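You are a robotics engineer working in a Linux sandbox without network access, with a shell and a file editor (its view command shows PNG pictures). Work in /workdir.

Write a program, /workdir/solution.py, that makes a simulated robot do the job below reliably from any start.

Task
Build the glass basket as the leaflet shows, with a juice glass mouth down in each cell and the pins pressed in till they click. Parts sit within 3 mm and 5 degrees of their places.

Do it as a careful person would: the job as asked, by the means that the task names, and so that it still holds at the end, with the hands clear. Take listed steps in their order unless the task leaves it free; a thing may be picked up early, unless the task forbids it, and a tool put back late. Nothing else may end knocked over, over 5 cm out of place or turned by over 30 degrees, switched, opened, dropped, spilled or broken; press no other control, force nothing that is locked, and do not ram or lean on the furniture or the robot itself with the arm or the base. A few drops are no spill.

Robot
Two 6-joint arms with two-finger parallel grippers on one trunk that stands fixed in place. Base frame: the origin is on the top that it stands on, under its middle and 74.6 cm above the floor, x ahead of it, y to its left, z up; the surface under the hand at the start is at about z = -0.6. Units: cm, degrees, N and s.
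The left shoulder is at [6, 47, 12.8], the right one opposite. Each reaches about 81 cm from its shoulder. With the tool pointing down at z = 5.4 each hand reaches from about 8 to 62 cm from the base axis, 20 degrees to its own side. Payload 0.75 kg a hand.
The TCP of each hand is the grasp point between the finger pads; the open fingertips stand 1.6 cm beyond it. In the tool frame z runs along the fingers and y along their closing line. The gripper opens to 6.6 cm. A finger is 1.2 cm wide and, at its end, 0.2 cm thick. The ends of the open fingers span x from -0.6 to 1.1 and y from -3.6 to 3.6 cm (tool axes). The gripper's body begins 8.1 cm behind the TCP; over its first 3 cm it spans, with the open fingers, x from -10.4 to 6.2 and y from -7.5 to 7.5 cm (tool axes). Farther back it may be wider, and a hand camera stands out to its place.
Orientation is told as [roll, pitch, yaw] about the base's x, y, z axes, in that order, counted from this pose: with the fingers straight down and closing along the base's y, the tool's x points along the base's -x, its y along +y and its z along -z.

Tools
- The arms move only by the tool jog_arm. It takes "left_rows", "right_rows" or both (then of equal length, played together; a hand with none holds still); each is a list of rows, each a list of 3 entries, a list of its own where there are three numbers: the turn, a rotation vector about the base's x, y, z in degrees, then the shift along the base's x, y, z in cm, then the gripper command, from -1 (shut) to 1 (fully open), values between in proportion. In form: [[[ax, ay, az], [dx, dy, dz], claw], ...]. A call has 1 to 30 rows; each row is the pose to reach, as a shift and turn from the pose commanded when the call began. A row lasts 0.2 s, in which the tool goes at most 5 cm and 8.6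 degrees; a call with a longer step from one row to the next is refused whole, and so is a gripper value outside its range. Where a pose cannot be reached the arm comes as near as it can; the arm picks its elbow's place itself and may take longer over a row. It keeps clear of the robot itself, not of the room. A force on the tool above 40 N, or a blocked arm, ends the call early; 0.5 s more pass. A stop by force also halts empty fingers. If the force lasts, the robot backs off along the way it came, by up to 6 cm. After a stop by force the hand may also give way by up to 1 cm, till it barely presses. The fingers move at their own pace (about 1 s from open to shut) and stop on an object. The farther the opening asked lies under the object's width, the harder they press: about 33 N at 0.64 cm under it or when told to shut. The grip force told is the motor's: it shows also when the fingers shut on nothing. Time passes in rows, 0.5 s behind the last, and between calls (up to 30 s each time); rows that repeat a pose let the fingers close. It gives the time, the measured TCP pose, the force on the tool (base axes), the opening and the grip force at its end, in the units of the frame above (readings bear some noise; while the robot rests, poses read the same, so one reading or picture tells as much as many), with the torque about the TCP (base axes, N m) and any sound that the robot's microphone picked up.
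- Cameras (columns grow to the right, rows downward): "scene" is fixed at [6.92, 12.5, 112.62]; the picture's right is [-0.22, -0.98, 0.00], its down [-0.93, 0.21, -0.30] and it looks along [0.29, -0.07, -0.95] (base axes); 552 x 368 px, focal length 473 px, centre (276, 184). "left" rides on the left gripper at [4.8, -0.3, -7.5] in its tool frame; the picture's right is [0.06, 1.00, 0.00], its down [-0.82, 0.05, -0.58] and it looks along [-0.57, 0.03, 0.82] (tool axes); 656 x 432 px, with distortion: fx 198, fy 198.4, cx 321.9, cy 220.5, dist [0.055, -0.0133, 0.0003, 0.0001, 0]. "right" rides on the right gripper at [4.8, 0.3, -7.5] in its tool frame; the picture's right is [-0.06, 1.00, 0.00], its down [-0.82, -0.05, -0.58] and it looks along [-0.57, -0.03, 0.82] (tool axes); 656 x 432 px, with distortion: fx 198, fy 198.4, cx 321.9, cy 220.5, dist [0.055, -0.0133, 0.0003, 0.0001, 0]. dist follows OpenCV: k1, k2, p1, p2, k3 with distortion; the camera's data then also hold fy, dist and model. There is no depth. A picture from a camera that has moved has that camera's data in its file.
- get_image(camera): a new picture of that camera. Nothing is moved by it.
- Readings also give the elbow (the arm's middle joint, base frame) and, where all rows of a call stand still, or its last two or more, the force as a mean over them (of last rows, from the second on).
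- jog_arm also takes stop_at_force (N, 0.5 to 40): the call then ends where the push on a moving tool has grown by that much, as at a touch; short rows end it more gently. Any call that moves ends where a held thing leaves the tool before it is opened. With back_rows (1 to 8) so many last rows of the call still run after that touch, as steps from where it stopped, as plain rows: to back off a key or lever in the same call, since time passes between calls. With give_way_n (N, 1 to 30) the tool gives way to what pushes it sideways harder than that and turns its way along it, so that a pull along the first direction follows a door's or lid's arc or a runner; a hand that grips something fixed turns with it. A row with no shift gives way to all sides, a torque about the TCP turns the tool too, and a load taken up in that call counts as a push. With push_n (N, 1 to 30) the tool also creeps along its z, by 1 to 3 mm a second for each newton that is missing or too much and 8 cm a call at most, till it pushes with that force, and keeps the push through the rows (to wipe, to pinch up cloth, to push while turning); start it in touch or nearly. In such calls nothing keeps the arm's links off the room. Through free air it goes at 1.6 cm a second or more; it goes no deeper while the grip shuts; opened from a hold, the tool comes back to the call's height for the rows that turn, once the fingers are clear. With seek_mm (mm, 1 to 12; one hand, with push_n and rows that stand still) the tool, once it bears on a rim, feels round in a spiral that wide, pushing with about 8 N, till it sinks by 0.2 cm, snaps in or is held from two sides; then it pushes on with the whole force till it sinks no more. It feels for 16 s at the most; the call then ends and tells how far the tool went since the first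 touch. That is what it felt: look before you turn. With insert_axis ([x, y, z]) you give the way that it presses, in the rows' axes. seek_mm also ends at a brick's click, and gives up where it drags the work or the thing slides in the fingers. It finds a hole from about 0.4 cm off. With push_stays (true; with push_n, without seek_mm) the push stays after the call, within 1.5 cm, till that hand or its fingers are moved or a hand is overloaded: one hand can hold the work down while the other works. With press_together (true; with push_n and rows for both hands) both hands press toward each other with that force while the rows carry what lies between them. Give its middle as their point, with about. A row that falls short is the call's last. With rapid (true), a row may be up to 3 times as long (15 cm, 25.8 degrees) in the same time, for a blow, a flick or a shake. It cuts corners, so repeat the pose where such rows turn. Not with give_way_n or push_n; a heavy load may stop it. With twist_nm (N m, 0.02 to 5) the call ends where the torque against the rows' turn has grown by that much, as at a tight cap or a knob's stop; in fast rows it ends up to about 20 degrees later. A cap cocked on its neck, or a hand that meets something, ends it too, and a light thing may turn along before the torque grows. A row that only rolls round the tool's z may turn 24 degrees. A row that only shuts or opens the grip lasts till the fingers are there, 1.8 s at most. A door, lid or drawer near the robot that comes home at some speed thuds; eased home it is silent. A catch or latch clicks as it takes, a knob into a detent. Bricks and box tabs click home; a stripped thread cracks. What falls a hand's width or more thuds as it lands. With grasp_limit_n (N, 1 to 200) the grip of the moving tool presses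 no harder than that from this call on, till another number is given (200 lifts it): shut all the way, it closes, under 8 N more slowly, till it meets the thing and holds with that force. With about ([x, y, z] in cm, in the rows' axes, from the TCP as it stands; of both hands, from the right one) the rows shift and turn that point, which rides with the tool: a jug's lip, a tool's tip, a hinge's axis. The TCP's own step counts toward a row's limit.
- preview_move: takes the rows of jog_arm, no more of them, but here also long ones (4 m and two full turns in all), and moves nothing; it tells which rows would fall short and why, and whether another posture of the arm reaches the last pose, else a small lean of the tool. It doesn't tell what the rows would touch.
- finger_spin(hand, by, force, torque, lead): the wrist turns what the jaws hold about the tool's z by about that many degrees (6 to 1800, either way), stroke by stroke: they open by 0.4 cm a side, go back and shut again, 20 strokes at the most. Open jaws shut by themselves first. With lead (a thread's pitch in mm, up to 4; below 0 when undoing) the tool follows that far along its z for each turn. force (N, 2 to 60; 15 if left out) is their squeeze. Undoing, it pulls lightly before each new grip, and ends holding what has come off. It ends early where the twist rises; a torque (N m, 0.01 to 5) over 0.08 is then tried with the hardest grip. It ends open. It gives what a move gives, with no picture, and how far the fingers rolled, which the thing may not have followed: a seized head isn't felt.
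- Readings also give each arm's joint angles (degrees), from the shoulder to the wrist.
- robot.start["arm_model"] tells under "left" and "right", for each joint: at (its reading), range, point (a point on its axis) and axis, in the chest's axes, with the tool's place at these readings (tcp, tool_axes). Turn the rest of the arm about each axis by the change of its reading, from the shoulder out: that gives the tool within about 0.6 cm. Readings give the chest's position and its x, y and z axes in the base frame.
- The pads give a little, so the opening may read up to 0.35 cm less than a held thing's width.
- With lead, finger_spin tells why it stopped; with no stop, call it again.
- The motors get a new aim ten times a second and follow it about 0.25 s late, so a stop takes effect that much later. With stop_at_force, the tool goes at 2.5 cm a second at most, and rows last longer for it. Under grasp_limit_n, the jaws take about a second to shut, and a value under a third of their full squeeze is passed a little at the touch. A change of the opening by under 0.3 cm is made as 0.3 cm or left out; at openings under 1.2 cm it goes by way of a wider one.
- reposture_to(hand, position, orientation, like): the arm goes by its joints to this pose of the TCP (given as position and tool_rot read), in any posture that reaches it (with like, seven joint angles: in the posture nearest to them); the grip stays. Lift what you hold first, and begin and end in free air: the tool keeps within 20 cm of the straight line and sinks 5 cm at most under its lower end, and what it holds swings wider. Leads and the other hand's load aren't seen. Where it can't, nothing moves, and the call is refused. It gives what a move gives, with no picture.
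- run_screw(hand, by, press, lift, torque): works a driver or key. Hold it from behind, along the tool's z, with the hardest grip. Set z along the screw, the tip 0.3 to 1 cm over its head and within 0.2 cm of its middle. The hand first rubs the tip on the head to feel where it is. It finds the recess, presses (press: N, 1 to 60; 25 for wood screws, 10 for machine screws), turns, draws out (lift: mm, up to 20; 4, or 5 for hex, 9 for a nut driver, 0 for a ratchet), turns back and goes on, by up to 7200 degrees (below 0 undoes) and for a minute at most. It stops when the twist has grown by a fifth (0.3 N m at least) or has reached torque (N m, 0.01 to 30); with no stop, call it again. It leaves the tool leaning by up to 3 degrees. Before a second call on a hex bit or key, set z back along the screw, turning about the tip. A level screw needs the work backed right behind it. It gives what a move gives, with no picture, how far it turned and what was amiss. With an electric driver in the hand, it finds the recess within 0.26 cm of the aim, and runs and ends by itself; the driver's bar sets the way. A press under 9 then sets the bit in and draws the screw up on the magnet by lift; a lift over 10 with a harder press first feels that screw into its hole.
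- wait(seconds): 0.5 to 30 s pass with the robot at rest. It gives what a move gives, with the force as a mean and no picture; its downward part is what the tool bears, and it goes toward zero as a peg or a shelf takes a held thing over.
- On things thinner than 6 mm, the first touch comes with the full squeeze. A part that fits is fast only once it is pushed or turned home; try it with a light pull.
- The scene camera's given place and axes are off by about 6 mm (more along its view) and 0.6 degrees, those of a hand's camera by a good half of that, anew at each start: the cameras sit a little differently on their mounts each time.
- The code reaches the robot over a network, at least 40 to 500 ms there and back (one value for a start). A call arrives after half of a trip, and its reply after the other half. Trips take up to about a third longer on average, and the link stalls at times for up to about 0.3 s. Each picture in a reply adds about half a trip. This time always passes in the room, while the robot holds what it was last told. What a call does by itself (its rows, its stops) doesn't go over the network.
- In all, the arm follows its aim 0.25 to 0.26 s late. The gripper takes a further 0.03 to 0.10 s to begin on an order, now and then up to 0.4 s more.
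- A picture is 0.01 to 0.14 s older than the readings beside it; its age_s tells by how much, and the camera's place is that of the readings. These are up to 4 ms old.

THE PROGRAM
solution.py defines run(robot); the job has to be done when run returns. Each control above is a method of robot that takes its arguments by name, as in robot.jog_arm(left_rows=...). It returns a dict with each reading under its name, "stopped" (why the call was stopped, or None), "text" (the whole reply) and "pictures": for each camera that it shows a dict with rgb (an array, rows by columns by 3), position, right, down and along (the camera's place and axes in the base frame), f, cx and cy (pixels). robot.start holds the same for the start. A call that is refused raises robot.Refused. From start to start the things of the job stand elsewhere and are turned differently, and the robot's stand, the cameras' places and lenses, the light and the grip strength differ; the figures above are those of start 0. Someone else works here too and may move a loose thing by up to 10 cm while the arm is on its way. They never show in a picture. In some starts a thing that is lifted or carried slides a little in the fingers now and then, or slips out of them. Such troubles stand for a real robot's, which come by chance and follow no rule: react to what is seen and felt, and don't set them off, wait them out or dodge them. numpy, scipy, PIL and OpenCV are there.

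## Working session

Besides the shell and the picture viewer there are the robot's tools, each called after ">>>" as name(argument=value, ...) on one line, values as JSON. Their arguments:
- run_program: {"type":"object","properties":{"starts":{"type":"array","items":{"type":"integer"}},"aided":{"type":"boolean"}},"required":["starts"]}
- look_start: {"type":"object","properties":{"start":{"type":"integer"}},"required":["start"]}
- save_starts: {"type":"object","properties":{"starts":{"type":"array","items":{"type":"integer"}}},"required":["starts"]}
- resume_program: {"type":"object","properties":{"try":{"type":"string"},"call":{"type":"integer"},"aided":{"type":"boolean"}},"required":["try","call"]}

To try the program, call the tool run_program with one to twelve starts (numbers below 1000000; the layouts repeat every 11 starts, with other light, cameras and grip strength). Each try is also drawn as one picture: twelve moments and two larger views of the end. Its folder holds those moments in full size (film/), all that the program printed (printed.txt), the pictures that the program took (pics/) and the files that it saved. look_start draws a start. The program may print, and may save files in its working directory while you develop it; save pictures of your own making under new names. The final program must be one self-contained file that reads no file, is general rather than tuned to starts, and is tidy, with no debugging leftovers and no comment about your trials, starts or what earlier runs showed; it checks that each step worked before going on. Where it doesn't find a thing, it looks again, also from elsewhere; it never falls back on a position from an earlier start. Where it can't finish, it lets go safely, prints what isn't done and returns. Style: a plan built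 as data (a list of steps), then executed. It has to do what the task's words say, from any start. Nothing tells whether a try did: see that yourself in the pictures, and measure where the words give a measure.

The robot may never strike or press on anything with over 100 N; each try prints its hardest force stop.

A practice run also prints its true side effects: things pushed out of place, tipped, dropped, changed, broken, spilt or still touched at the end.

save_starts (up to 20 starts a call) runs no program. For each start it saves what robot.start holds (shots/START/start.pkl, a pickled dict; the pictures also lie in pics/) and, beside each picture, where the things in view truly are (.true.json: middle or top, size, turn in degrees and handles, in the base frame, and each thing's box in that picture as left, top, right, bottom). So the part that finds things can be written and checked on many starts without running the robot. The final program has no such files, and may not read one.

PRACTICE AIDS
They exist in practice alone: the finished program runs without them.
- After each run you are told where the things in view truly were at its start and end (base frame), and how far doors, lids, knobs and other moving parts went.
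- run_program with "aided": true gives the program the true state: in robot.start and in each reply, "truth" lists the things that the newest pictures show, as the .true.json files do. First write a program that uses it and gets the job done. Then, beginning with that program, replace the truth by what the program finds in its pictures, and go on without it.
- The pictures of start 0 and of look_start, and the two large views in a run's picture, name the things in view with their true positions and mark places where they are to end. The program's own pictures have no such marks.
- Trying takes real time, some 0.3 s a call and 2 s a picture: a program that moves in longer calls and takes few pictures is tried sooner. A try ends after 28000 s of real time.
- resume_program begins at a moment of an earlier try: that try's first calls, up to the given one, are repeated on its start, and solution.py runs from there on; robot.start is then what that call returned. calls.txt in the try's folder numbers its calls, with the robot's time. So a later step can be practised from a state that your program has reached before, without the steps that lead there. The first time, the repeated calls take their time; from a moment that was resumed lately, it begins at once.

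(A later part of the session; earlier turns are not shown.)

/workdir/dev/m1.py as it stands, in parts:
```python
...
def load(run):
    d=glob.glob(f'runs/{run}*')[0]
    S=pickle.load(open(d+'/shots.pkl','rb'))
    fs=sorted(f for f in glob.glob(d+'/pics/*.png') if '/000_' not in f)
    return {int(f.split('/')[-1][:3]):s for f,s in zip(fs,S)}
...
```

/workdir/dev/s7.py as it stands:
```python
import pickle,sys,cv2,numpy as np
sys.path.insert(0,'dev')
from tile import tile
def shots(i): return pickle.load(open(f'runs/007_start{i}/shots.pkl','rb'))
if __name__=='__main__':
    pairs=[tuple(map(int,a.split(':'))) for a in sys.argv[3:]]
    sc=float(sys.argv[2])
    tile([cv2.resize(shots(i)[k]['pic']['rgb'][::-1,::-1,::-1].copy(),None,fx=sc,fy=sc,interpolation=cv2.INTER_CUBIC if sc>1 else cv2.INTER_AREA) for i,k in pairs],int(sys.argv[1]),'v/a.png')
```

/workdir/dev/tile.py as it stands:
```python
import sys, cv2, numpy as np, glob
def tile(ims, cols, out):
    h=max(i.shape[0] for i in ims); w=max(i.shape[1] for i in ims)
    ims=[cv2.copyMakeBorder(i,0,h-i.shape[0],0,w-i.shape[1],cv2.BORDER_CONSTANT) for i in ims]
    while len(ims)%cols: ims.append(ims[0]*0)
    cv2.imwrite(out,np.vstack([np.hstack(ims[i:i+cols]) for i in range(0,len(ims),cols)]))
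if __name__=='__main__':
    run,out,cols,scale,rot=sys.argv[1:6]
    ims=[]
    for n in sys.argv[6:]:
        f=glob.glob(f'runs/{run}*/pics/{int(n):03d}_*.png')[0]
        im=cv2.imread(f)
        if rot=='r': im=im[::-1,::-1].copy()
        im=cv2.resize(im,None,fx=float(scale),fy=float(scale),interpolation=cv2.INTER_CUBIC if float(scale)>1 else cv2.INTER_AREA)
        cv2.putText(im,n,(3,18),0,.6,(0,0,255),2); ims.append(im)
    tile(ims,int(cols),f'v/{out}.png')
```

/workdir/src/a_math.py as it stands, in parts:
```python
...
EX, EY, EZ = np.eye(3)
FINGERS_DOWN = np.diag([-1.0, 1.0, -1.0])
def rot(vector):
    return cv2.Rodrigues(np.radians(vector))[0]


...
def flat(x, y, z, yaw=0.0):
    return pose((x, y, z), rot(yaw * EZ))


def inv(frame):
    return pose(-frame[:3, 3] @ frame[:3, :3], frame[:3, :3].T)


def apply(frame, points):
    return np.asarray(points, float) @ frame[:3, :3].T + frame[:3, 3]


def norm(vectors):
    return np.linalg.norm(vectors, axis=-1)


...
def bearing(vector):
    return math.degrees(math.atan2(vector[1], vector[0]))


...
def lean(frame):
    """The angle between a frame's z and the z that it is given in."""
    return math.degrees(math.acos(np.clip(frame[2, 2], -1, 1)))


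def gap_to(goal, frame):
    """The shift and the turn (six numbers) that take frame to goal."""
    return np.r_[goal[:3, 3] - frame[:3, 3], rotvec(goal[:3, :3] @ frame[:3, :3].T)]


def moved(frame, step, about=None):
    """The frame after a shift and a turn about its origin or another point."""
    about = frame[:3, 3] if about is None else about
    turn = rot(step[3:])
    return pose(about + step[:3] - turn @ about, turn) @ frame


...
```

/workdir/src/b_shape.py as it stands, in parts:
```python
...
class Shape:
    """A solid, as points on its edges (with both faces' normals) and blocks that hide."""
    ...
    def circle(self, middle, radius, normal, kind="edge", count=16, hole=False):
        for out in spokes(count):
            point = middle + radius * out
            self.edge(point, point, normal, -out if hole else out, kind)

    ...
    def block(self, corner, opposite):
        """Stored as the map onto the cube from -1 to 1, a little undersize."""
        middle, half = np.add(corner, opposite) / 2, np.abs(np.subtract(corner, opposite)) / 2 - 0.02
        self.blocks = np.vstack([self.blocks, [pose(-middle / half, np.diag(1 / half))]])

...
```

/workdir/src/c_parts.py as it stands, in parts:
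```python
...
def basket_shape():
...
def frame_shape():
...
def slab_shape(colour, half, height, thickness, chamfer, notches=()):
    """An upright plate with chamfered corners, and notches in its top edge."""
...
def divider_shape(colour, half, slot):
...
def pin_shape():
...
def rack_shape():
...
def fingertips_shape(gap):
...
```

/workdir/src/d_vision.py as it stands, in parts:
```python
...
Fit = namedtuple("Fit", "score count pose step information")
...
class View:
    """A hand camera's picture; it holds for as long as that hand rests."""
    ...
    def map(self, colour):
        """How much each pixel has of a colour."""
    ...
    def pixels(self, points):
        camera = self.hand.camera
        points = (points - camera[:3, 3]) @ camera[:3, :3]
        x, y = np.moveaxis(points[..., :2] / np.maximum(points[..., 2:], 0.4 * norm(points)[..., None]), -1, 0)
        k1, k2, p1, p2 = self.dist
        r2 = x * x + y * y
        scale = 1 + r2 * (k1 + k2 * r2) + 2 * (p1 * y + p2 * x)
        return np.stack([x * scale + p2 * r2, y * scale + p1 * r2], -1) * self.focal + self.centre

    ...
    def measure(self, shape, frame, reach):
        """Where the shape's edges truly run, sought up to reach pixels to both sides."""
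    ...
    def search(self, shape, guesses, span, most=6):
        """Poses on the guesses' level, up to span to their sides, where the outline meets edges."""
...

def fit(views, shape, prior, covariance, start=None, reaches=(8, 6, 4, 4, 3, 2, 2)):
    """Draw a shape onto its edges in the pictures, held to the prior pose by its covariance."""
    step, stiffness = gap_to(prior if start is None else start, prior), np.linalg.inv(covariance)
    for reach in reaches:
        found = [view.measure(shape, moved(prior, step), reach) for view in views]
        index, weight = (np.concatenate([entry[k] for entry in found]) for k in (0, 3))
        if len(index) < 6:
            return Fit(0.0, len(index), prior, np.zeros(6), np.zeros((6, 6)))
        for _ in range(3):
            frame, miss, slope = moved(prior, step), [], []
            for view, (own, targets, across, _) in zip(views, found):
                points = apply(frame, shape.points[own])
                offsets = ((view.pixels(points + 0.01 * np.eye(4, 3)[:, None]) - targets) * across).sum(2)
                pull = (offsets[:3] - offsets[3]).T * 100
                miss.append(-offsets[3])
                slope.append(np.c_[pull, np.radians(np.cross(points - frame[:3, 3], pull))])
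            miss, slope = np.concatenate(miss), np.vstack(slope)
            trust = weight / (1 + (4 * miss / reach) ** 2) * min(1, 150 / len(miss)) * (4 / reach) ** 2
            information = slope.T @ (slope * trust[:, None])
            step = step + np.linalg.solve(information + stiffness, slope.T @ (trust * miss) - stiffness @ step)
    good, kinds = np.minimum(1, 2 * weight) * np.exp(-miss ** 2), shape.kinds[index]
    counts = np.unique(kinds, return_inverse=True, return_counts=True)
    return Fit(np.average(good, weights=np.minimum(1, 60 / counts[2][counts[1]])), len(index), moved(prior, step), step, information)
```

```bash
cd /workdir && rm -f src/e_arm.py && python3 - <<'E'
s=open('src/d_vision.py').read()
i=s.index('\n\ndef fit(')
s=s[:i]+'''
    def fit(self, shape, prior, covariance, step, reaches):
        """Draw a shape onto its edges, from a step off the prior pose and held to that by its covariance."""
        stiffness = np.linalg.inv(covariance)
        for reach in reaches:
            index, targets, across, weight = self.measure(shape, moved(prior, step), reach)
            if len(index) < 6:
                return Fit(0.0, len(index), prior, np.zeros(6), np.zeros((6, 6)))
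            for _ in range(3):
                frame = moved(prior, step)
                points = apply(frame, shape.points[index])
                misses = ((targets - self.pixels(points + 0.01 * np.eye(4, 3)[:, None])) * across).sum(2)
                miss, pull = misses[3], (misses[3] - misses[:3]).T * 100
                slope = np.c_[pull, np.radians(np.cross(points - frame[:3, 3], pull))]
                trust = weight / (1 + (4 * miss / reach) ** 2) * min(1, 150 / len(miss)) * (4 / reach) ** 2
                information = slope.T @ (slope * trust[:, None])
                step = step + np.linalg.solve(information + stiffness, slope.T @ (trust * miss) - stiffness @ step)
        _, kind, counts = np.unique(shape.kinds[index], return_inverse=True, return_counts=True)
        score = np.average(np.minimum(1, 2 * weight) * np.exp(-miss ** 2), weights=np.minimum(1, 60 / counts[kind]))
        return Fit(score, len(index), moved(prior, step), step, information)
'''
s=s.replace("self.hand.camera\n","self.hand.camera.pose\n")
open('src/d_vision.py','w').write(s)
E
cat > src/e_belief.py <<'E'


# ---------------------------------------------------------------- what is known, and how well

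class Belief:
    """One Kalman filter over the errors of the arms, the cameras and the things' poses."""

    def __init__(self):
        self.mean, self.covariance, self.pose = np.zeros(0), np.zeros((0, 0)), np.eye(4)

    def claim(self, count):
        self.mean, self.covariance = np.pad(self.mean, (0, count)), np.pad(self.covariance, (0, count))
        return slice(len(self.mean) - count, len(self.mean))

    def loosen(self, part, spread, keep=1.0):
        self.mean[part] *= keep
        self.covariance[part] *= keep
        self.covariance[:, part] *= keep
        self.covariance[part, part] += np.diag(np.square(spread))

    def sensitivity(self, _point):
        return np.zeros((6, len(self.mean)))

    def doubt(self, sensitivity):
        return sensitivity @ self.covariance @ sensitivity.T + 1e-6 * np.eye(6)

    def learn(self, sensitivity, fit):
        before = self.doubt(sensitivity)
        gain = self.covariance @ sensitivity.T @ np.linalg.inv(before)
        self.mean += gain @ fit.step
        self.covariance -= gain @ (before - np.linalg.inv(np.linalg.inv(before) + fit.information)) @ gain.T
        self.covariance = (self.covariance + self.covariance.T) / 2


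def twists(frame, point):
    """How a point shifts and turns with small shifts and turns in a frame's own axes."""
    axes = frame[:3, :3]
    return np.block([[axes, np.radians(np.cross(axes.T, point - frame[:3, 3])).T], [np.zeros((3, 3)), axes]])


class Body:
    """Something whose pose on its base is known only roughly."""

    def __init__(self, belief, base, local, spread):
        self.belief, self.part = belief, belief.claim(6)
        self.settle(base, local, spread)

    def settle(self, base, local, spread):
        self.base, self.rest = base, local
        self.belief.loosen(self.part, spread, keep=0)

    def loosen(self, spread):
        self.belief.loosen(self.part, spread)

    @property
    def local(self):
        return self.rest @ moved(np.eye(4), self.belief.mean[self.part])

    @property
    def pose(self):
        return self.base.pose @ self.local

    def sensitivity(self, point):
        result = self.base.sensitivity(point)
        result[:, self.part] = twists(pose(self.pose[:3, 3], self.base.pose @ self.rest), point)
        return result
E
cat > src/f_arm.py <<'E'


# ---------------------------------------------------------------- arms

UPPER_ARM, FOREARM, HAND, ELBOW_BEND = 30.59, 30.0, 20.0, 11.3
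JOINT_PLAY = np.array([0.2, 0.65, 0.5, 0.2, 0.25, 0.15])
JOINT_DOUBT = (1.0, 0.8, 0.8, 1.0, 2.5, 3.5, 0.4, 0.4, 0.4, 0.4)
TOOL_DOUBT = (0.08, 0.08, 0.1, 0.4, 0.4, 0)
WOBBLE = np.array([0.08, 0.08, 0.08, 0.2, 0.2, 0.2])
MOUNT_DOUBT = (0.25, 0.25, 0.7, 0.35, 0.35, 0.35)
FULL_GAP = 6.6
PAD_MIDDLE = pose(0.35 * EX)


class Arm:
    """An arm's kinematics, with the errors by which its readings are off."""

    def __init__(self, belief, shoulder):
        self.belief, self.shoulder, self.part = belief, shoulder, belief.claim(len(JOINT_DOUBT))
        belief.loosen(self.part, JOINT_DOUBT)

    def links(self, joints):
        """The frames behind the six joints."""
        waist = pose(self.shoulder, rot(joints[0] * EZ))
        upper = waist @ pose(axes=rot((joints[1] + ELBOW_BEND) * EY))
        elbow = upper @ pose(UPPER_ARM * EZ, rot((joints[2] - ELBOW_BEND) * EY))
        fore = elbow @ pose(FOREARM * EZ, rot(joints[3] * EZ))
        wrist = fore @ pose(axes=rot(joints[4] * EY))
        return waist, upper, elbow, fore, wrist, wrist @ pose(HAND * EZ, rot(joints[5] * EZ))

    def forward(self, joints):
        return self.links(joints)[-1]

    def inverse(self, tool):
        wrist = apply(tool, -HAND * EZ) - self.shoulder
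        span = np.clip(norm(wrist), 5, UPPER_ARM + FOREARM - 0.005)
        rise = math.degrees(math.atan2(norm(wrist[:2]), wrist[2]))
        upper, fore = (rise + sign * math.degrees(math.acos((a * a + span * span - b * b) / (2 * a * span)))
                       for sign, a, b in ((-1, UPPER_ARM, FOREARM), (1, FOREARM, UPPER_ARM)))
        rest = (rot(bearing(wrist) * EZ) @ rot(fore * EY)).T @ tool[:3, :3]
        return np.array([bearing(wrist), upper - ELBOW_BEND, fore - upper + ELBOW_BEND,
                         bearing(rest[:, 2]), lean(rest), bearing(rest[2] * (-1, 1, 0))])

    def errors(self, reading, point):
        """How a point on the tool moves with each joint's offset, and with its sag under gravity."""
        links = np.array(self.links(self.inverse(reading)))
        axes, origins = links[range(6), :3, (2, 1, 1, 2, 1, 2)], links[:, :3, 3]
        offsets = np.c_[np.radians(np.cross(axes, point - origins)), axes].T
        loads = np.cross(axes, reading[:3, 3] - origins)[1:5, 2] / (50, 30, HAND, HAND)
        return np.c_[offsets, offsets[:, 1:5] * loads]

    def corrected(self, reading):
        return moved(reading, self.errors(reading, reading[:3, 3]) @ self.belief.mean[self.part])

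    def take(self, reading):
        self.reading, self.joints, self.slopes = reading, self.inverse(reading), self.errors(reading, reading[:3, 3])

    @property
    def pose(self):
        return moved(self.reading, self.slopes @ self.belief.mean[self.part])

    def sensitivity(self, point):
        result = self.belief.sensitivity(point)
        result[:, self.part] = self.errors(self.reading, point)
        return result
E
cat > dev/lib.py <<'E'
import sys,pickle,glob,time; sys.path.insert(0,'dev')
for f in sorted(glob.glob('src/*.py')): exec(compile(open(f).read(),f,'exec'))
from tile import tile
np.set_printoptions(suppress=True,linewidth=200,precision=2)
def draw(view,items,scale=1,reach=2):
    im=cv2.resize(np.clip(255*(view.rgb[:,:,::-1]/255)**.8*(.6+.4*view.clear[...,None])+30*(1-view.clear[...,None])*[1,0,0],0,255).astype(np.uint8),None,fx=scale,fy=scale,interpolation=cv2.INTER_CUBIC)
    for sh,T in items:
        i,f,nn,w=view.measure(sh,T,reach); px=view.pixels(apply(T,sh.points[i]))
        for p,q,ww in zip(px,f,w):
            a=((p+.5)*scale).astype(int); im[a[1]-(scale>1):a[1]+1,a[0]-(scale>1):a[0]+1]=(0,255,255) if ww>.2 and norm(p-q)<.8 else (255,0,255)
    return im[::-1,::-1].copy()
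E
cat > dev/t1.py <<'E'
from lib import *
from s7 import shots
class H(Body):
    def __init__(s,b,side,st):
        s.side=side; s.arm=Arm(b,np.array([6,47 if side=='left' else -47,12.8])); s.wob=Body(b,s.arm,np.eye(4),WOBBLE); super().__init__(b,s.wob,np.eye(4),TOOL_DOUBT); s.take(st)
        p=st['pictures'][side]; s.camera=Body(b,s,inv(s.arm.reading)@pose(p['position'],np.array([p['right'],p['down'],p['along']]).T),MOUNT_DOUBT)
        v=View(p,s); v.clear[:]=1; sh=fingertips_shape(s.gap); P=s.pose; Hh=s.sensitivity(P[:3,3])-s.camera.sensitivity(P[:3,3])
        f=max((v.fit(sh,P,b.doubt(Hh),np.r_[z*s.camera.pose[:3,2],0,0,0],(16,12,8,5,3,3,2,2)) for z in (-1.4,-.7,0,.7,1.4)),key=lambda f:f.score); b.learn(Hh,f); s.ms=f.score
    def take(s,r):
        s.arm.take(pose(r[s.side+'_position'],Rotation.from_euler('xyz',r[s.side+'_tool_rot'],degrees=True).as_matrix()@FINGERS_DOWN)); s.gap=r[s.side+'_finger_gap']; s.belief.loosen(s.wob.part,WOBBLE,0)
rack=rack_shape(); bl=divider_shape('blue',11.2,3.83); ye=divider_shape('yellow',9.7,3.33)
for n in range(4): rack.add(*((bl,pose((3*n,0,6.4))) if n<2 else (ye,pose((3*n,0,.8),rot(180*EX)))))
for a,c in CORNERS: rack.add(pin_shape(),pose(PIN_BLOCK*(1,1,0)+(2.5*a,2.5*c,7.6)))
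rack.add(slab_shape('orange',TAG_HALF,TAG_HEIGHT,TAG_THICKNESS,.3),pose(TAG_STAND+TAG_HEIGHT*EZ))
SH=dict(b=basket_shape(),r=rack,f=frame_shape()); WIDE=(5,5,.02,.05,.05,15)
def survey(i,show=False):
    st=pickle.load(open(f'shots/{i}/start.pkl','rb')); S=shots(i); b=Belief(); hands={h:H(b,h,st) for h in ('left','right')}
    table=Body(b,b,flat(0,0,-.6),(0,0,1,.1,.1,0)); T=dict(b=Body(b,table,flat(33,2,7),WIDE),r=Body(b,table,flat(50,2,0),WIDE),f=Body(b,table,flat(34,33,4.95),WIDE))
    known=set(); ims=[]; out=[f'{i} m%.2f %.2f'%(hands['left'].ms,hands['right'].ms)]; rec=[]
    for k,names in ((1,'br'),(2,'r'),(3,'br'),(4,'fb'),(5,'fb'),(7,'br'),(6,'r'),(8,'rb'),(0,'r')):
        h=hands[S[k]['hand']]; h.take(S[k]['read']); v=View(S[k]['pic'],h); items=[]
        for n in names:
            o=T[n]; sh=Shape().add(SH[n]); t=time.time()
            for m in known-{n}: sh.add(SH[m],inv(o.pose)@T[m].pose,edges=False)
            def tr(P):
                if P is not None: o.settle(table,inv(table.pose)@P,WIDE)
                P=o.pose; Hh=o.sensitivity(P[:3,3])-h.camera.sensitivity(P[:3,3]); return v.fit(sh,P,b.doubt(Hh),np.zeros(6),(12,8,6,4,4,3,2,2)),Hh,P
            if n in known:
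                f,Hh,_=tr(None)
                if f.score<.45:
                    P=o.pose; f=max([v.fit(sh,P,b.doubt(Hh),gap_to(c,P),(12,8,6,4,4,3,2,2)) for c in v.search(sh,[P@flat(0,0,0,y) for y in range(-8,9,4)],0)],key=lambda f:f.score); out.append('*')
            else:
                R=[tr(c) for c in v.search(sh,[o.pose@flat(0,0,0,y) for y in range(-24,25,4)],6)]; j=int(np.argmax([r[0].score for r in R])); f,Hh,P=R[j]; o.settle(table,inv(table.pose)@P,WIDE); out.append(f'[{j} {sum(r[0].score>f.score-.05 for r in R)} %.1fs]'%(time.time()-t))
            out.append(f'{k}{n} %.2f'%f.score)
            if f.score>.4: b.learn(Hh,f); known.add(n); rec.append((k,n,inv(o.pose)@h.pose,f.score))
            items.append((sh,o))
        if show: ims.append(draw(v,[(sh,o.pose) for sh,o in items]))
    print(*out); print('   ',*[np.r_[o.pose[:2,3],bearing(o.pose[:,0])].round(1) for o in T.values()],table.pose[2,3].round(2),*[b.mean[h.arm.part].round(1) for h in hands.values()])
    if show: tile(ims,3,'v/a.png')
    return b,hands,table,T,S,rec
if __name__=='__main__':
    for i in map(int,sys.argv[1:]): survey(i,len(sys.argv)==2)
E
rm -f v/a.png; time python3 dev/t1.py 1
```

```text
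1 m0.87 0.93 [0 1 0.6s] 1b 0.78 [0 2 1.1s] 1r 0.65 2r 0.63 3b 0.81 3r 0.62 [2 4 0.9s] 4f 0.64 4b 0.77 5f 0.54 5b 0.70 7b 0.53 7r 0.59 6r 0.53 8r 0.54 8b 0.74 0r 0.59
    [34.2  5.2  9.6] [50.9  3.9  8.9] [31.8 37.7 -4.5] -0.65 [-0.7  0.1  0.5  0.7 -1.7  0.7  0.1 -0.   0.   0. ] [ 0.   1.1 -0.6 -1.7  2.1 -2.   0.1  0.3  0.  -0. ]
real	0m4.695s
user	0m7.035s
sys	0m0.194s
```

View /workdir/v/a.png

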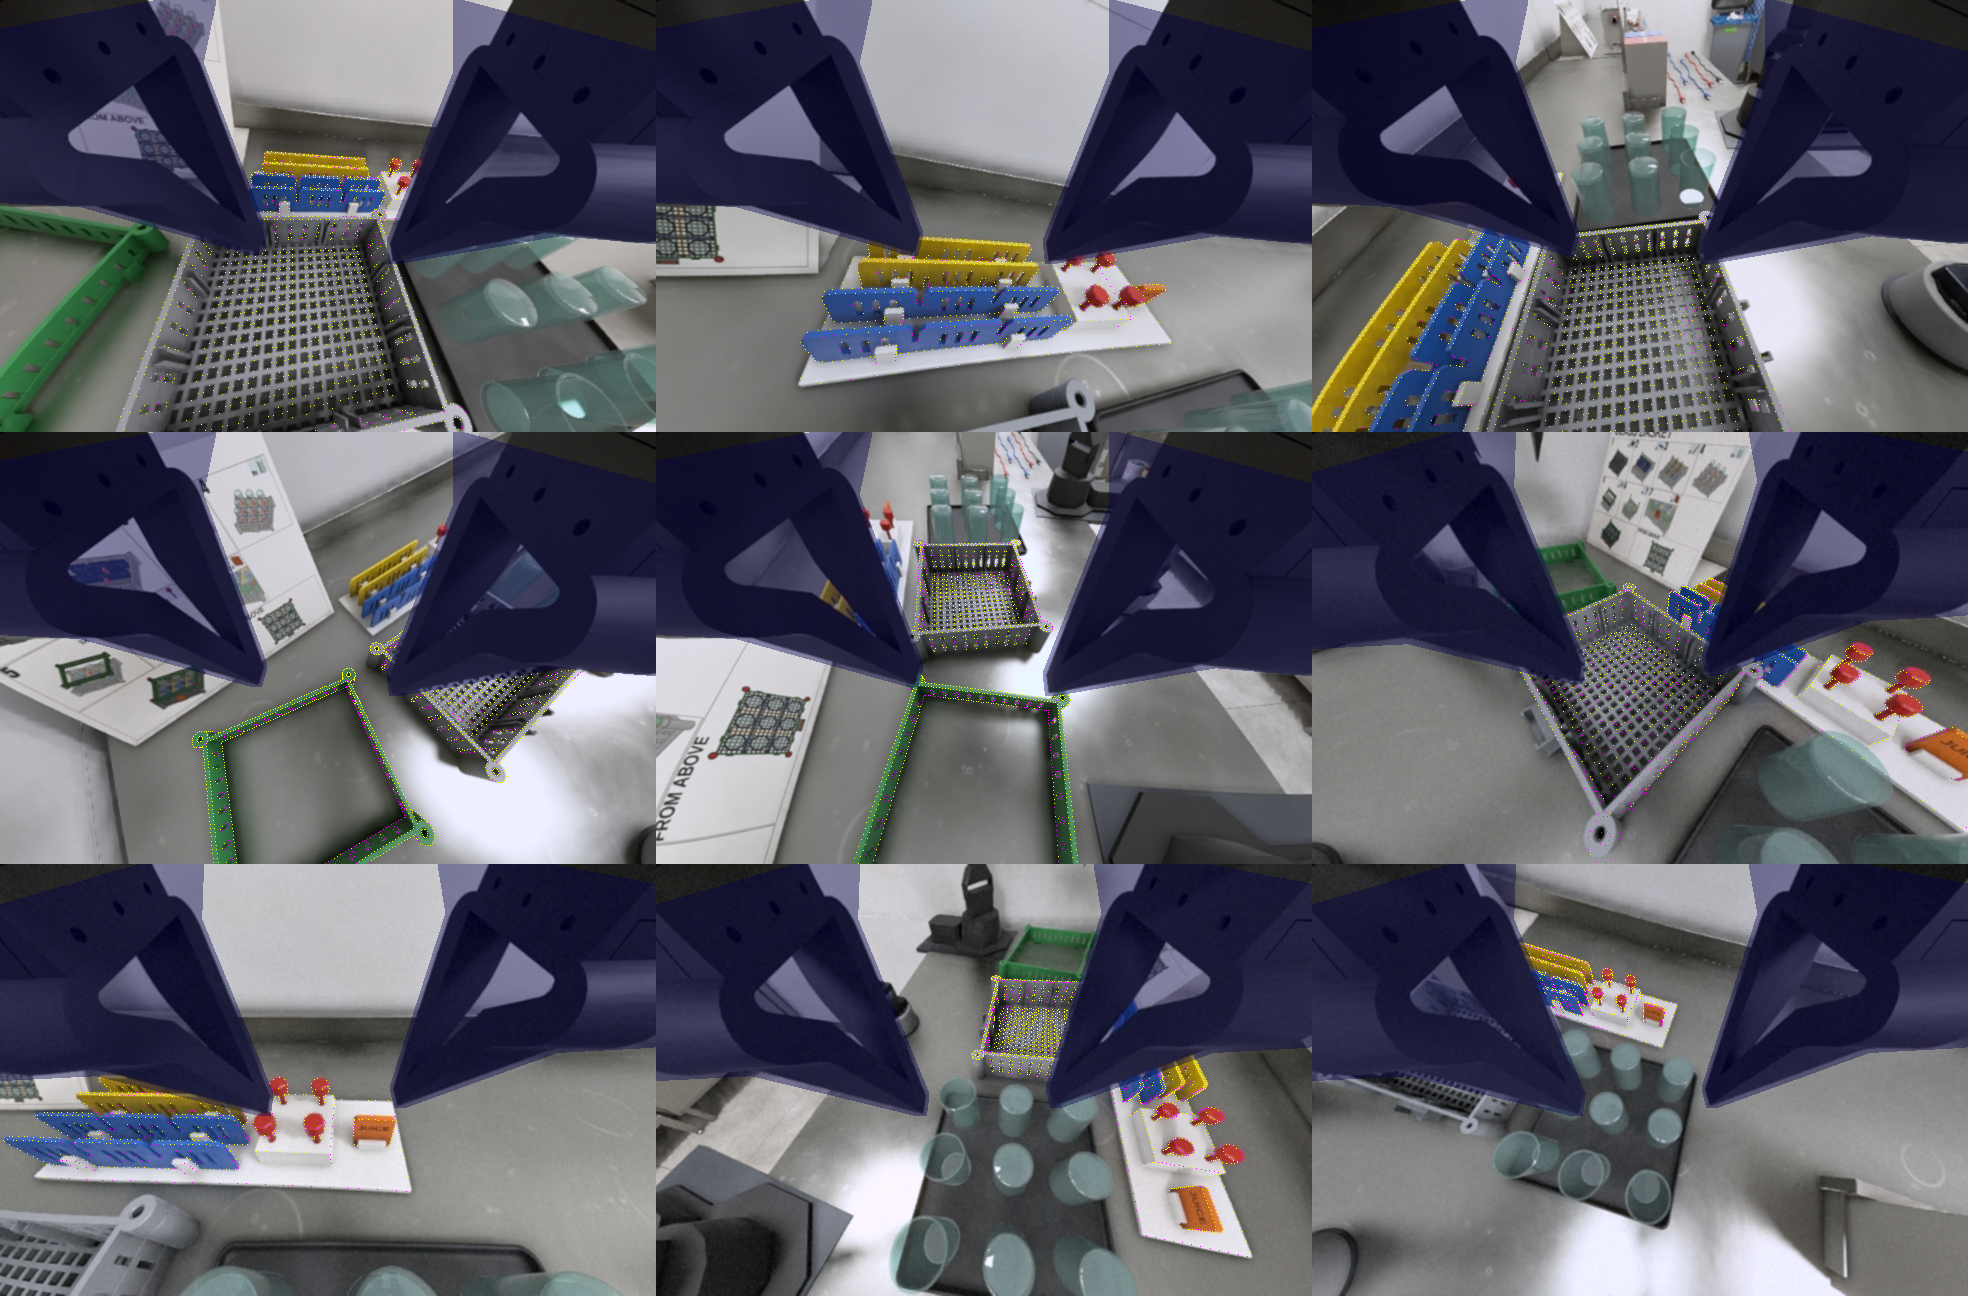

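```bash
cd /workdir && export OMP_NUM_THREADS=1 OPENBLAS_NUM_THREADS=1; time python3 dev/t1.py 0 2 3 4 5 6 7 8 9 10
```

```text
0 m0.92 0.92 [0 1 0.6s] 1b 0.50 [0 1 1.1s] 1r 0.60 * 2r 0.61 * 3b 0.68 * 3r 0.37 [1 4 0.9s] 4f 0.61 4b 0.49 5f 0.62 5b 0.56 * 7b 0.42 * 7r 0.29 * 6r 0.53 8r 0.64 8b 0.50 0r 0.61
    [32.8 -1.2 -5.6] [49.2 -1.4 -0.3] [34.1 29.1  4.8] -0.36 [-1.5 -0.4 -0.5  0.1 -2.2  3.4 -0.1  0.2 -0.  -0.2] [-1.  -1.2  1.2  0.4  1.2 -0.9  0.2 -0.3 -0.   0.1]
2 m0.86 0.99 [1 1 0.6s] 1b 0.76 [0 2 1.0s] 1r 0.57 * 2r 0.55 3b 0.72 3r 0.63 [2 3 0.9s] 4f 0.61 4b 0.75 5f 0.58 5b 0.71 7b 0.79 7r 0.67 6r 0.50 8r 0.55 8b 0.80 0r 0.56
    [33.7 -2.5 -9.6] [50.8 -3.9 -6.8] [34.9 30.  11.4] -0.59 [-1.6  0.3 -0.   3.1 -1.7 -2.1 -0.2 -0.1 -0.  -0. ] [-1.3  0.1 -0.1  2.4  0.8 -0.3 -0.   0.1  0.   0. ]
3 m0.94 0.96 [0 1 0.6s] 1b 0.79 [0 3 1.0s] 1r 0.58 2r 0.56 3b 0.70 3r 0.61 [4 5 0.9s] 4f 0.65 4b 0.76 5f 0.57 5b 0.71 7b 0.75 7r 0.54 6r 0.45 8r 0.65 8b 0.69 0r 0.55
    [27.8  7.7 -2.4] [47.6  5.2 -3.5] [32.2 40.7  2.5] -1.06 [-0.  -0.1  0.3 -0.1  0.6 -0.5  0.  -0.1  0.  -0. ] [-0.   0.   0.1  0.3  0.4  0.5  0.2  0.   0.  -0.1]
4 m0.86 0.91 [2 1 0.6s] 1b 0.50 [4 2 1.1s] 1r 0.50 2r 0.55 * 3b 0.34 3r 0.54 [0 3 0.9s] 4f 0.60 * 4b 0.23 5f 0.53 * 5b 0.32 * 7b 0.28 7r 0.52 6r 0.54 8r 0.60 * 8b 0.23 0r 0.54
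    [28.4  6.3  4.9] [50.8  5.1 -2.6] [ 38.7  38.7 -16.4] -0.56 [ 0.7 -0.3  0.4 -1.   1.7  1.4  0.  -0.   0.  -0. ] [ 0.6  0.1  0.2 -0.3 -0.6  2.   0.1  0.  -0.  -0. ]
5 m0.88 0.96 [0 2 0.6s] 1b 0.80 [1 3 1.0s] 1r 0.57 2r 0.61 3b 0.79 3r 0.62 [0 1 0.9s] 4f 0.61 4b 0.80 5f 0.58 5b 0.71 7b 0.70 7r 0.53 6r 0.54 8r 0.55 8b 0.65 0r 0.49
    [29.4 -1.6 -1.6] [48.7 -1.7  2.1] [ 32.2  33.9 -16.9] -0.22 [-0.2  0.   0.2 -0.1 -0.5 -0.2 -0.  -0.   0.   0. ] [-0.1  0.1 -0.1 -0.3  0.9  0.3 -0.   0.1  0.   0. ]
6 m0.88 0.92 [0 1 0.6s] 1b 0.82 [5 2 1.1s] 1r 0.57 2r 0.61 3b 0.71 3r 0.60 [0 4 0.9s] 4f 0.61 4b 0.74 5f 0.57 5b 0.68 * 7b 0.77 7r 0.61 6r 0.54 8r 0.59 8b 0.71 0r 0.50
    [30.5  2.5  6.5] [50.   2.6  4.6] [ 27.5  34.9 -11.7] -0.16 [ 0.8 -0.6  0.2 -1.8  0.6  1.7 -0.1 -0.1  0.  -0. ] [-0.1 -0.  -0.1  0.6  0.5 -1.2 -0.  -0.  -0.  -0. ]
7 m0.91 0.97 [1 1 0.5s] 1b 0.78 [0 2 1.0s] 1r 0.54 2r 0.57 3b 0.77 3r 0.64 [0 2 0.9s] 4f 0.63 4b 0.80 5f 0.57 5b 0.75 * 7b 0.75 7r 0.58 * 6r 0.44 8r 0.56 8b 0.73 0r 0.52
    [ 32.9   5.5 -12.7] [50.   1.4 -8.4] [ 35.3  38.7 -18.4] -0.38 [-0.2  0.2 -0.1  0.5 -0.8 -2.  -0.   0.1 -0.  -0. ] [ 1.   0.4 -0.  -2.3 -1.6 -3.4  0.1  0.  -0.  -0.1]
8 m0.91 0.94 [0 1 0.6s] 1b 0.71 [0 3 1.1s] 1r 0.51 2r 0.55 3b 0.62 3r 0.51 [5 4 0.9s] 4f 0.62 4b 0.60 5f 0.49 5b 0.57 * 7b 0.73 7r 0.49 6r 0.50 8r 0.65 8b 0.62 0r 0.53
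    [28.8  5.5  0.6] [49.   8.3  8.1] [31.6 39.8 -1.8] -1.01 [-0.4  0.1  0.2  2.   0.3 -1.3 -0.  -0.1 -0.  -0. ] [-0.6  0.1  0.1  3.  -0.9  2.   0.1 -0.1  0.  -0.1]
9 m0.87 0.95 [0 2 0.6s] 1b 0.51 [1 3 1.1s] 1r 0.64 * 2r 0.63 * 3b 0.36 3r 0.65 [5 4 1.0s] 4f 0.62 * 4b 0.29 5f 0.55 * 5b 0.38 * 7b 0.36 * 7r 0.57 6r 0.46 8r 0.60 * 8b 0.36 0r 0.53
    [26.7  7.  -8.8] [49.   3.6 -7.4] [35.7 36.3 -9. ] -0.98 [ 0.4 -0.2  0.2 -1.8  0.4  4.3  0.  -0.   0.  -0.1] [-0.5 -0.   0.1  1.1  1.1  1.6  0.2 -0.   0.  -0.2]
10 m0.83 0.98 [0 1 0.6s] 1b 0.86 [2 2 1.1s] 1r 0.62 2r 0.56 3b 0.79 3r 0.70 [1 3 0.9s] 4f 0.63 4b 0.78 5f 0.57 5b 0.76 * 7b 0.72 7r 0.66 6r 0.52 8r 0.62 8b 0.77 0r 0.59
    [33.8  3.6  2.2] [49.   2.3  2.4] [29.7 33.6  2.6] -0.8 [ 0.3 -0.3  0.3 -0.5  0.6  3.4 -0.1 -0.1  0.  -0. ] [ 0.8  0.4 -0.2 -1.5  0.3 -1.8 -0.   0.  -0.  -0.1]
real	0m44.883s
user	0m43.925s
sys	0m0.928s
```

```bash
cd /workdir && rm -f v/a.png && python3 - <<'E'
import sys; sys.path.insert(0,'dev')
import pickle,cv2,numpy as np
from tile import tile
ims=[]
for i in range(11):
    p=pickle.load(open(f'shots/{i}/start.pkl','rb'))['pictures']['scene']; print(i,np.round(p['position'],0))
    im=p['rgb'][:,:,::-1].copy(); cv2.putText(im,str(i),(5,25),0,1,(0,0,255),2); ims.append(cv2.resize(im,None,fx=.88,fy=.88,interpolation=cv2.INTER_AREA))
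import glob
f=sorted(glob.glob('runs/007_start9/film/*'))
print(f); ims.append(cv2.resize(cv2.imread(f[-1]),ims[0].shape[1::-1]))
tile(ims,4,'v/a.png')
E
```

```text
0 [  7.  12. 113.]
1 [  9.  13. 113.]
2 [-137. -179.  154.]
3 [-15. -72.  36.]
4 [  5.   8. 112.]
5 [-22.   0. 143.]
6 [  5.  21. 114.]
7 [  9.  16. 114.]
8 [ -6.  21. 109.]
9 [  9.  38. 110.]
10 [-30. -63.  46.]
['runs/007_start9/film/00_0s.png', 'runs/007_start9/film/01_15s.png', 'runs/007_start9/film/02_22s.png', 'runs/007_start9/film/03_33s.png', 'runs/007_start9/film/04_45s.png', 'runs/007_start9/film/05_56s.png', 'runs/007_start9/film/06_61s.png', 'runs/007_start9/film/07_72s.png', 'runs/007_start9/film/08_83s.png', 'runs/007_start9/film/09_94s.png', 'runs/007_start9/film/10_99s.png', 'runs/007_start9/film/11_110s.png']
```

View /workdir/v/a.png

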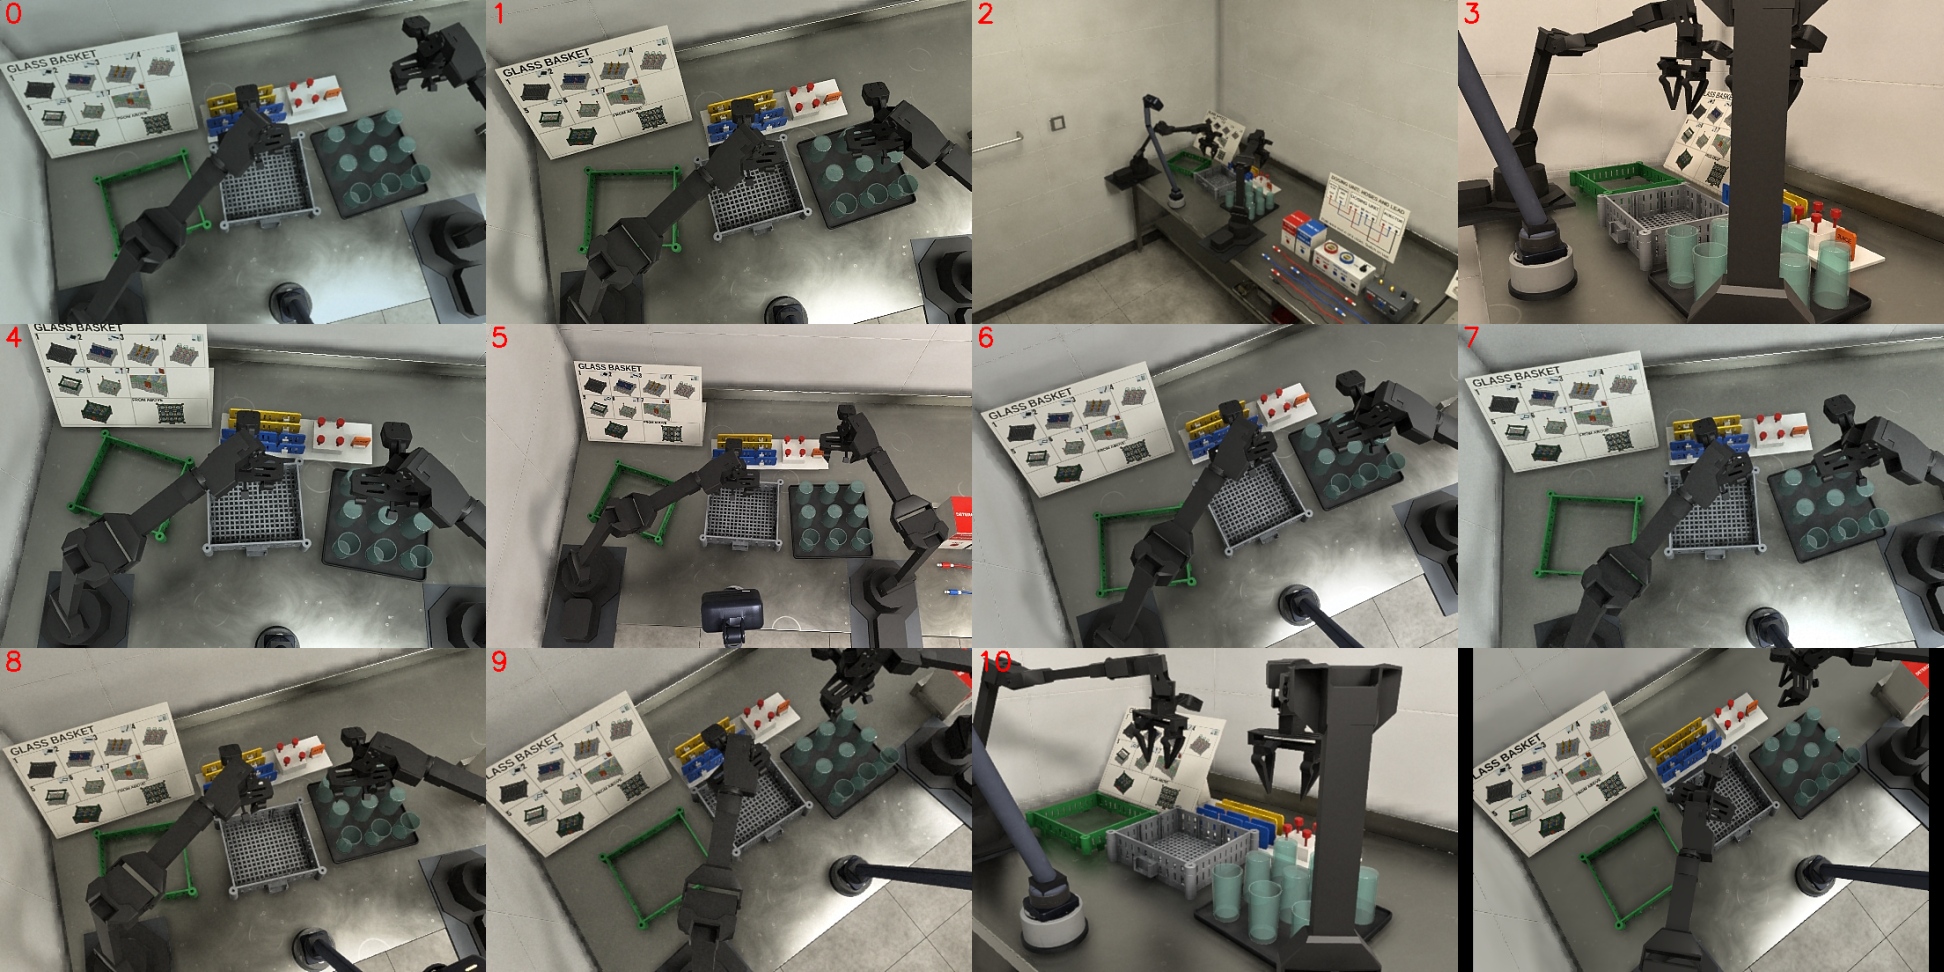

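```bash
cd /workdir && rm -f v/a.png && cat > /tmp/a.py <<'E'
import sys; sys.path.insert(0,'dev')
from lib import *
def rect(proj,img,O,U,V,ur,vr,s,g=.55,step=2):
    u,v=np.meshgrid(np.arange(ur[0],ur[1],1/s),np.arange(vr[1],vr[0],-1/s))
    p=proj(O+u[...,None]*U+v[...,None]*V).astype(np.float32)
    c=cv2.remap(img[:,:,::-1].astype(np.float32),p[...,0],p[...,1],cv2.INTER_CUBIC); c=(255*(np.clip(c,0,255)/255.)**g).astype(np.uint8)
    for x in range(int(ur[0]),int(ur[1])+1,step):
        a=int(round((x-ur[0])*s)); cv2.putText(c,str(x),(a-6,12),0,.35,(0,0,255))
        for y in range(int(vr[0]),int(vr[1])+1,step):
            b=int(round((vr[1]-y)*s)); cv2.circle(c,(a,b),1,(0,0,255),-1); cv2.putText(c,str(y),(2,b+3),0,.35,(0,0,255))
    return c
if __name__=='__main__':
  ims=[]
  for i,h,pl in ((10,'right','y'),(10,'left','y'),(10,'left','x'),(3,'left','x'),(3,'left','y'),(3,'right','x')):
    d=pickle.load(open(f'shots/{i}/start.pkl','rb')); p=d['pictures']['scene']; C=inv(pose(p['position'],np.array([p['right'],p['down'],p['along']]).T))
    T=pose(d[h+'_position'],Rotation.from_euler('xyz',d[h+'_tool_rot'],degrees=True).as_matrix()@FINGERS_DOWN)
    def proj(X): Y=apply(C,X); return Y[...,:2]/Y[...,2:]*p['f']+[p['cx'],p['cy']]
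    ims.append(rect(proj,p['rgb'],T[:3,3],T[:3,1 if pl=='y' else 0],-T[:3,2],(-14,14),(-4,26),20))
  tile(ims,3,'v/a.png')
E
cp /tmp/a.py dev/rect2.py; python3 /tmp/a.py
```

```text
(no output)
```

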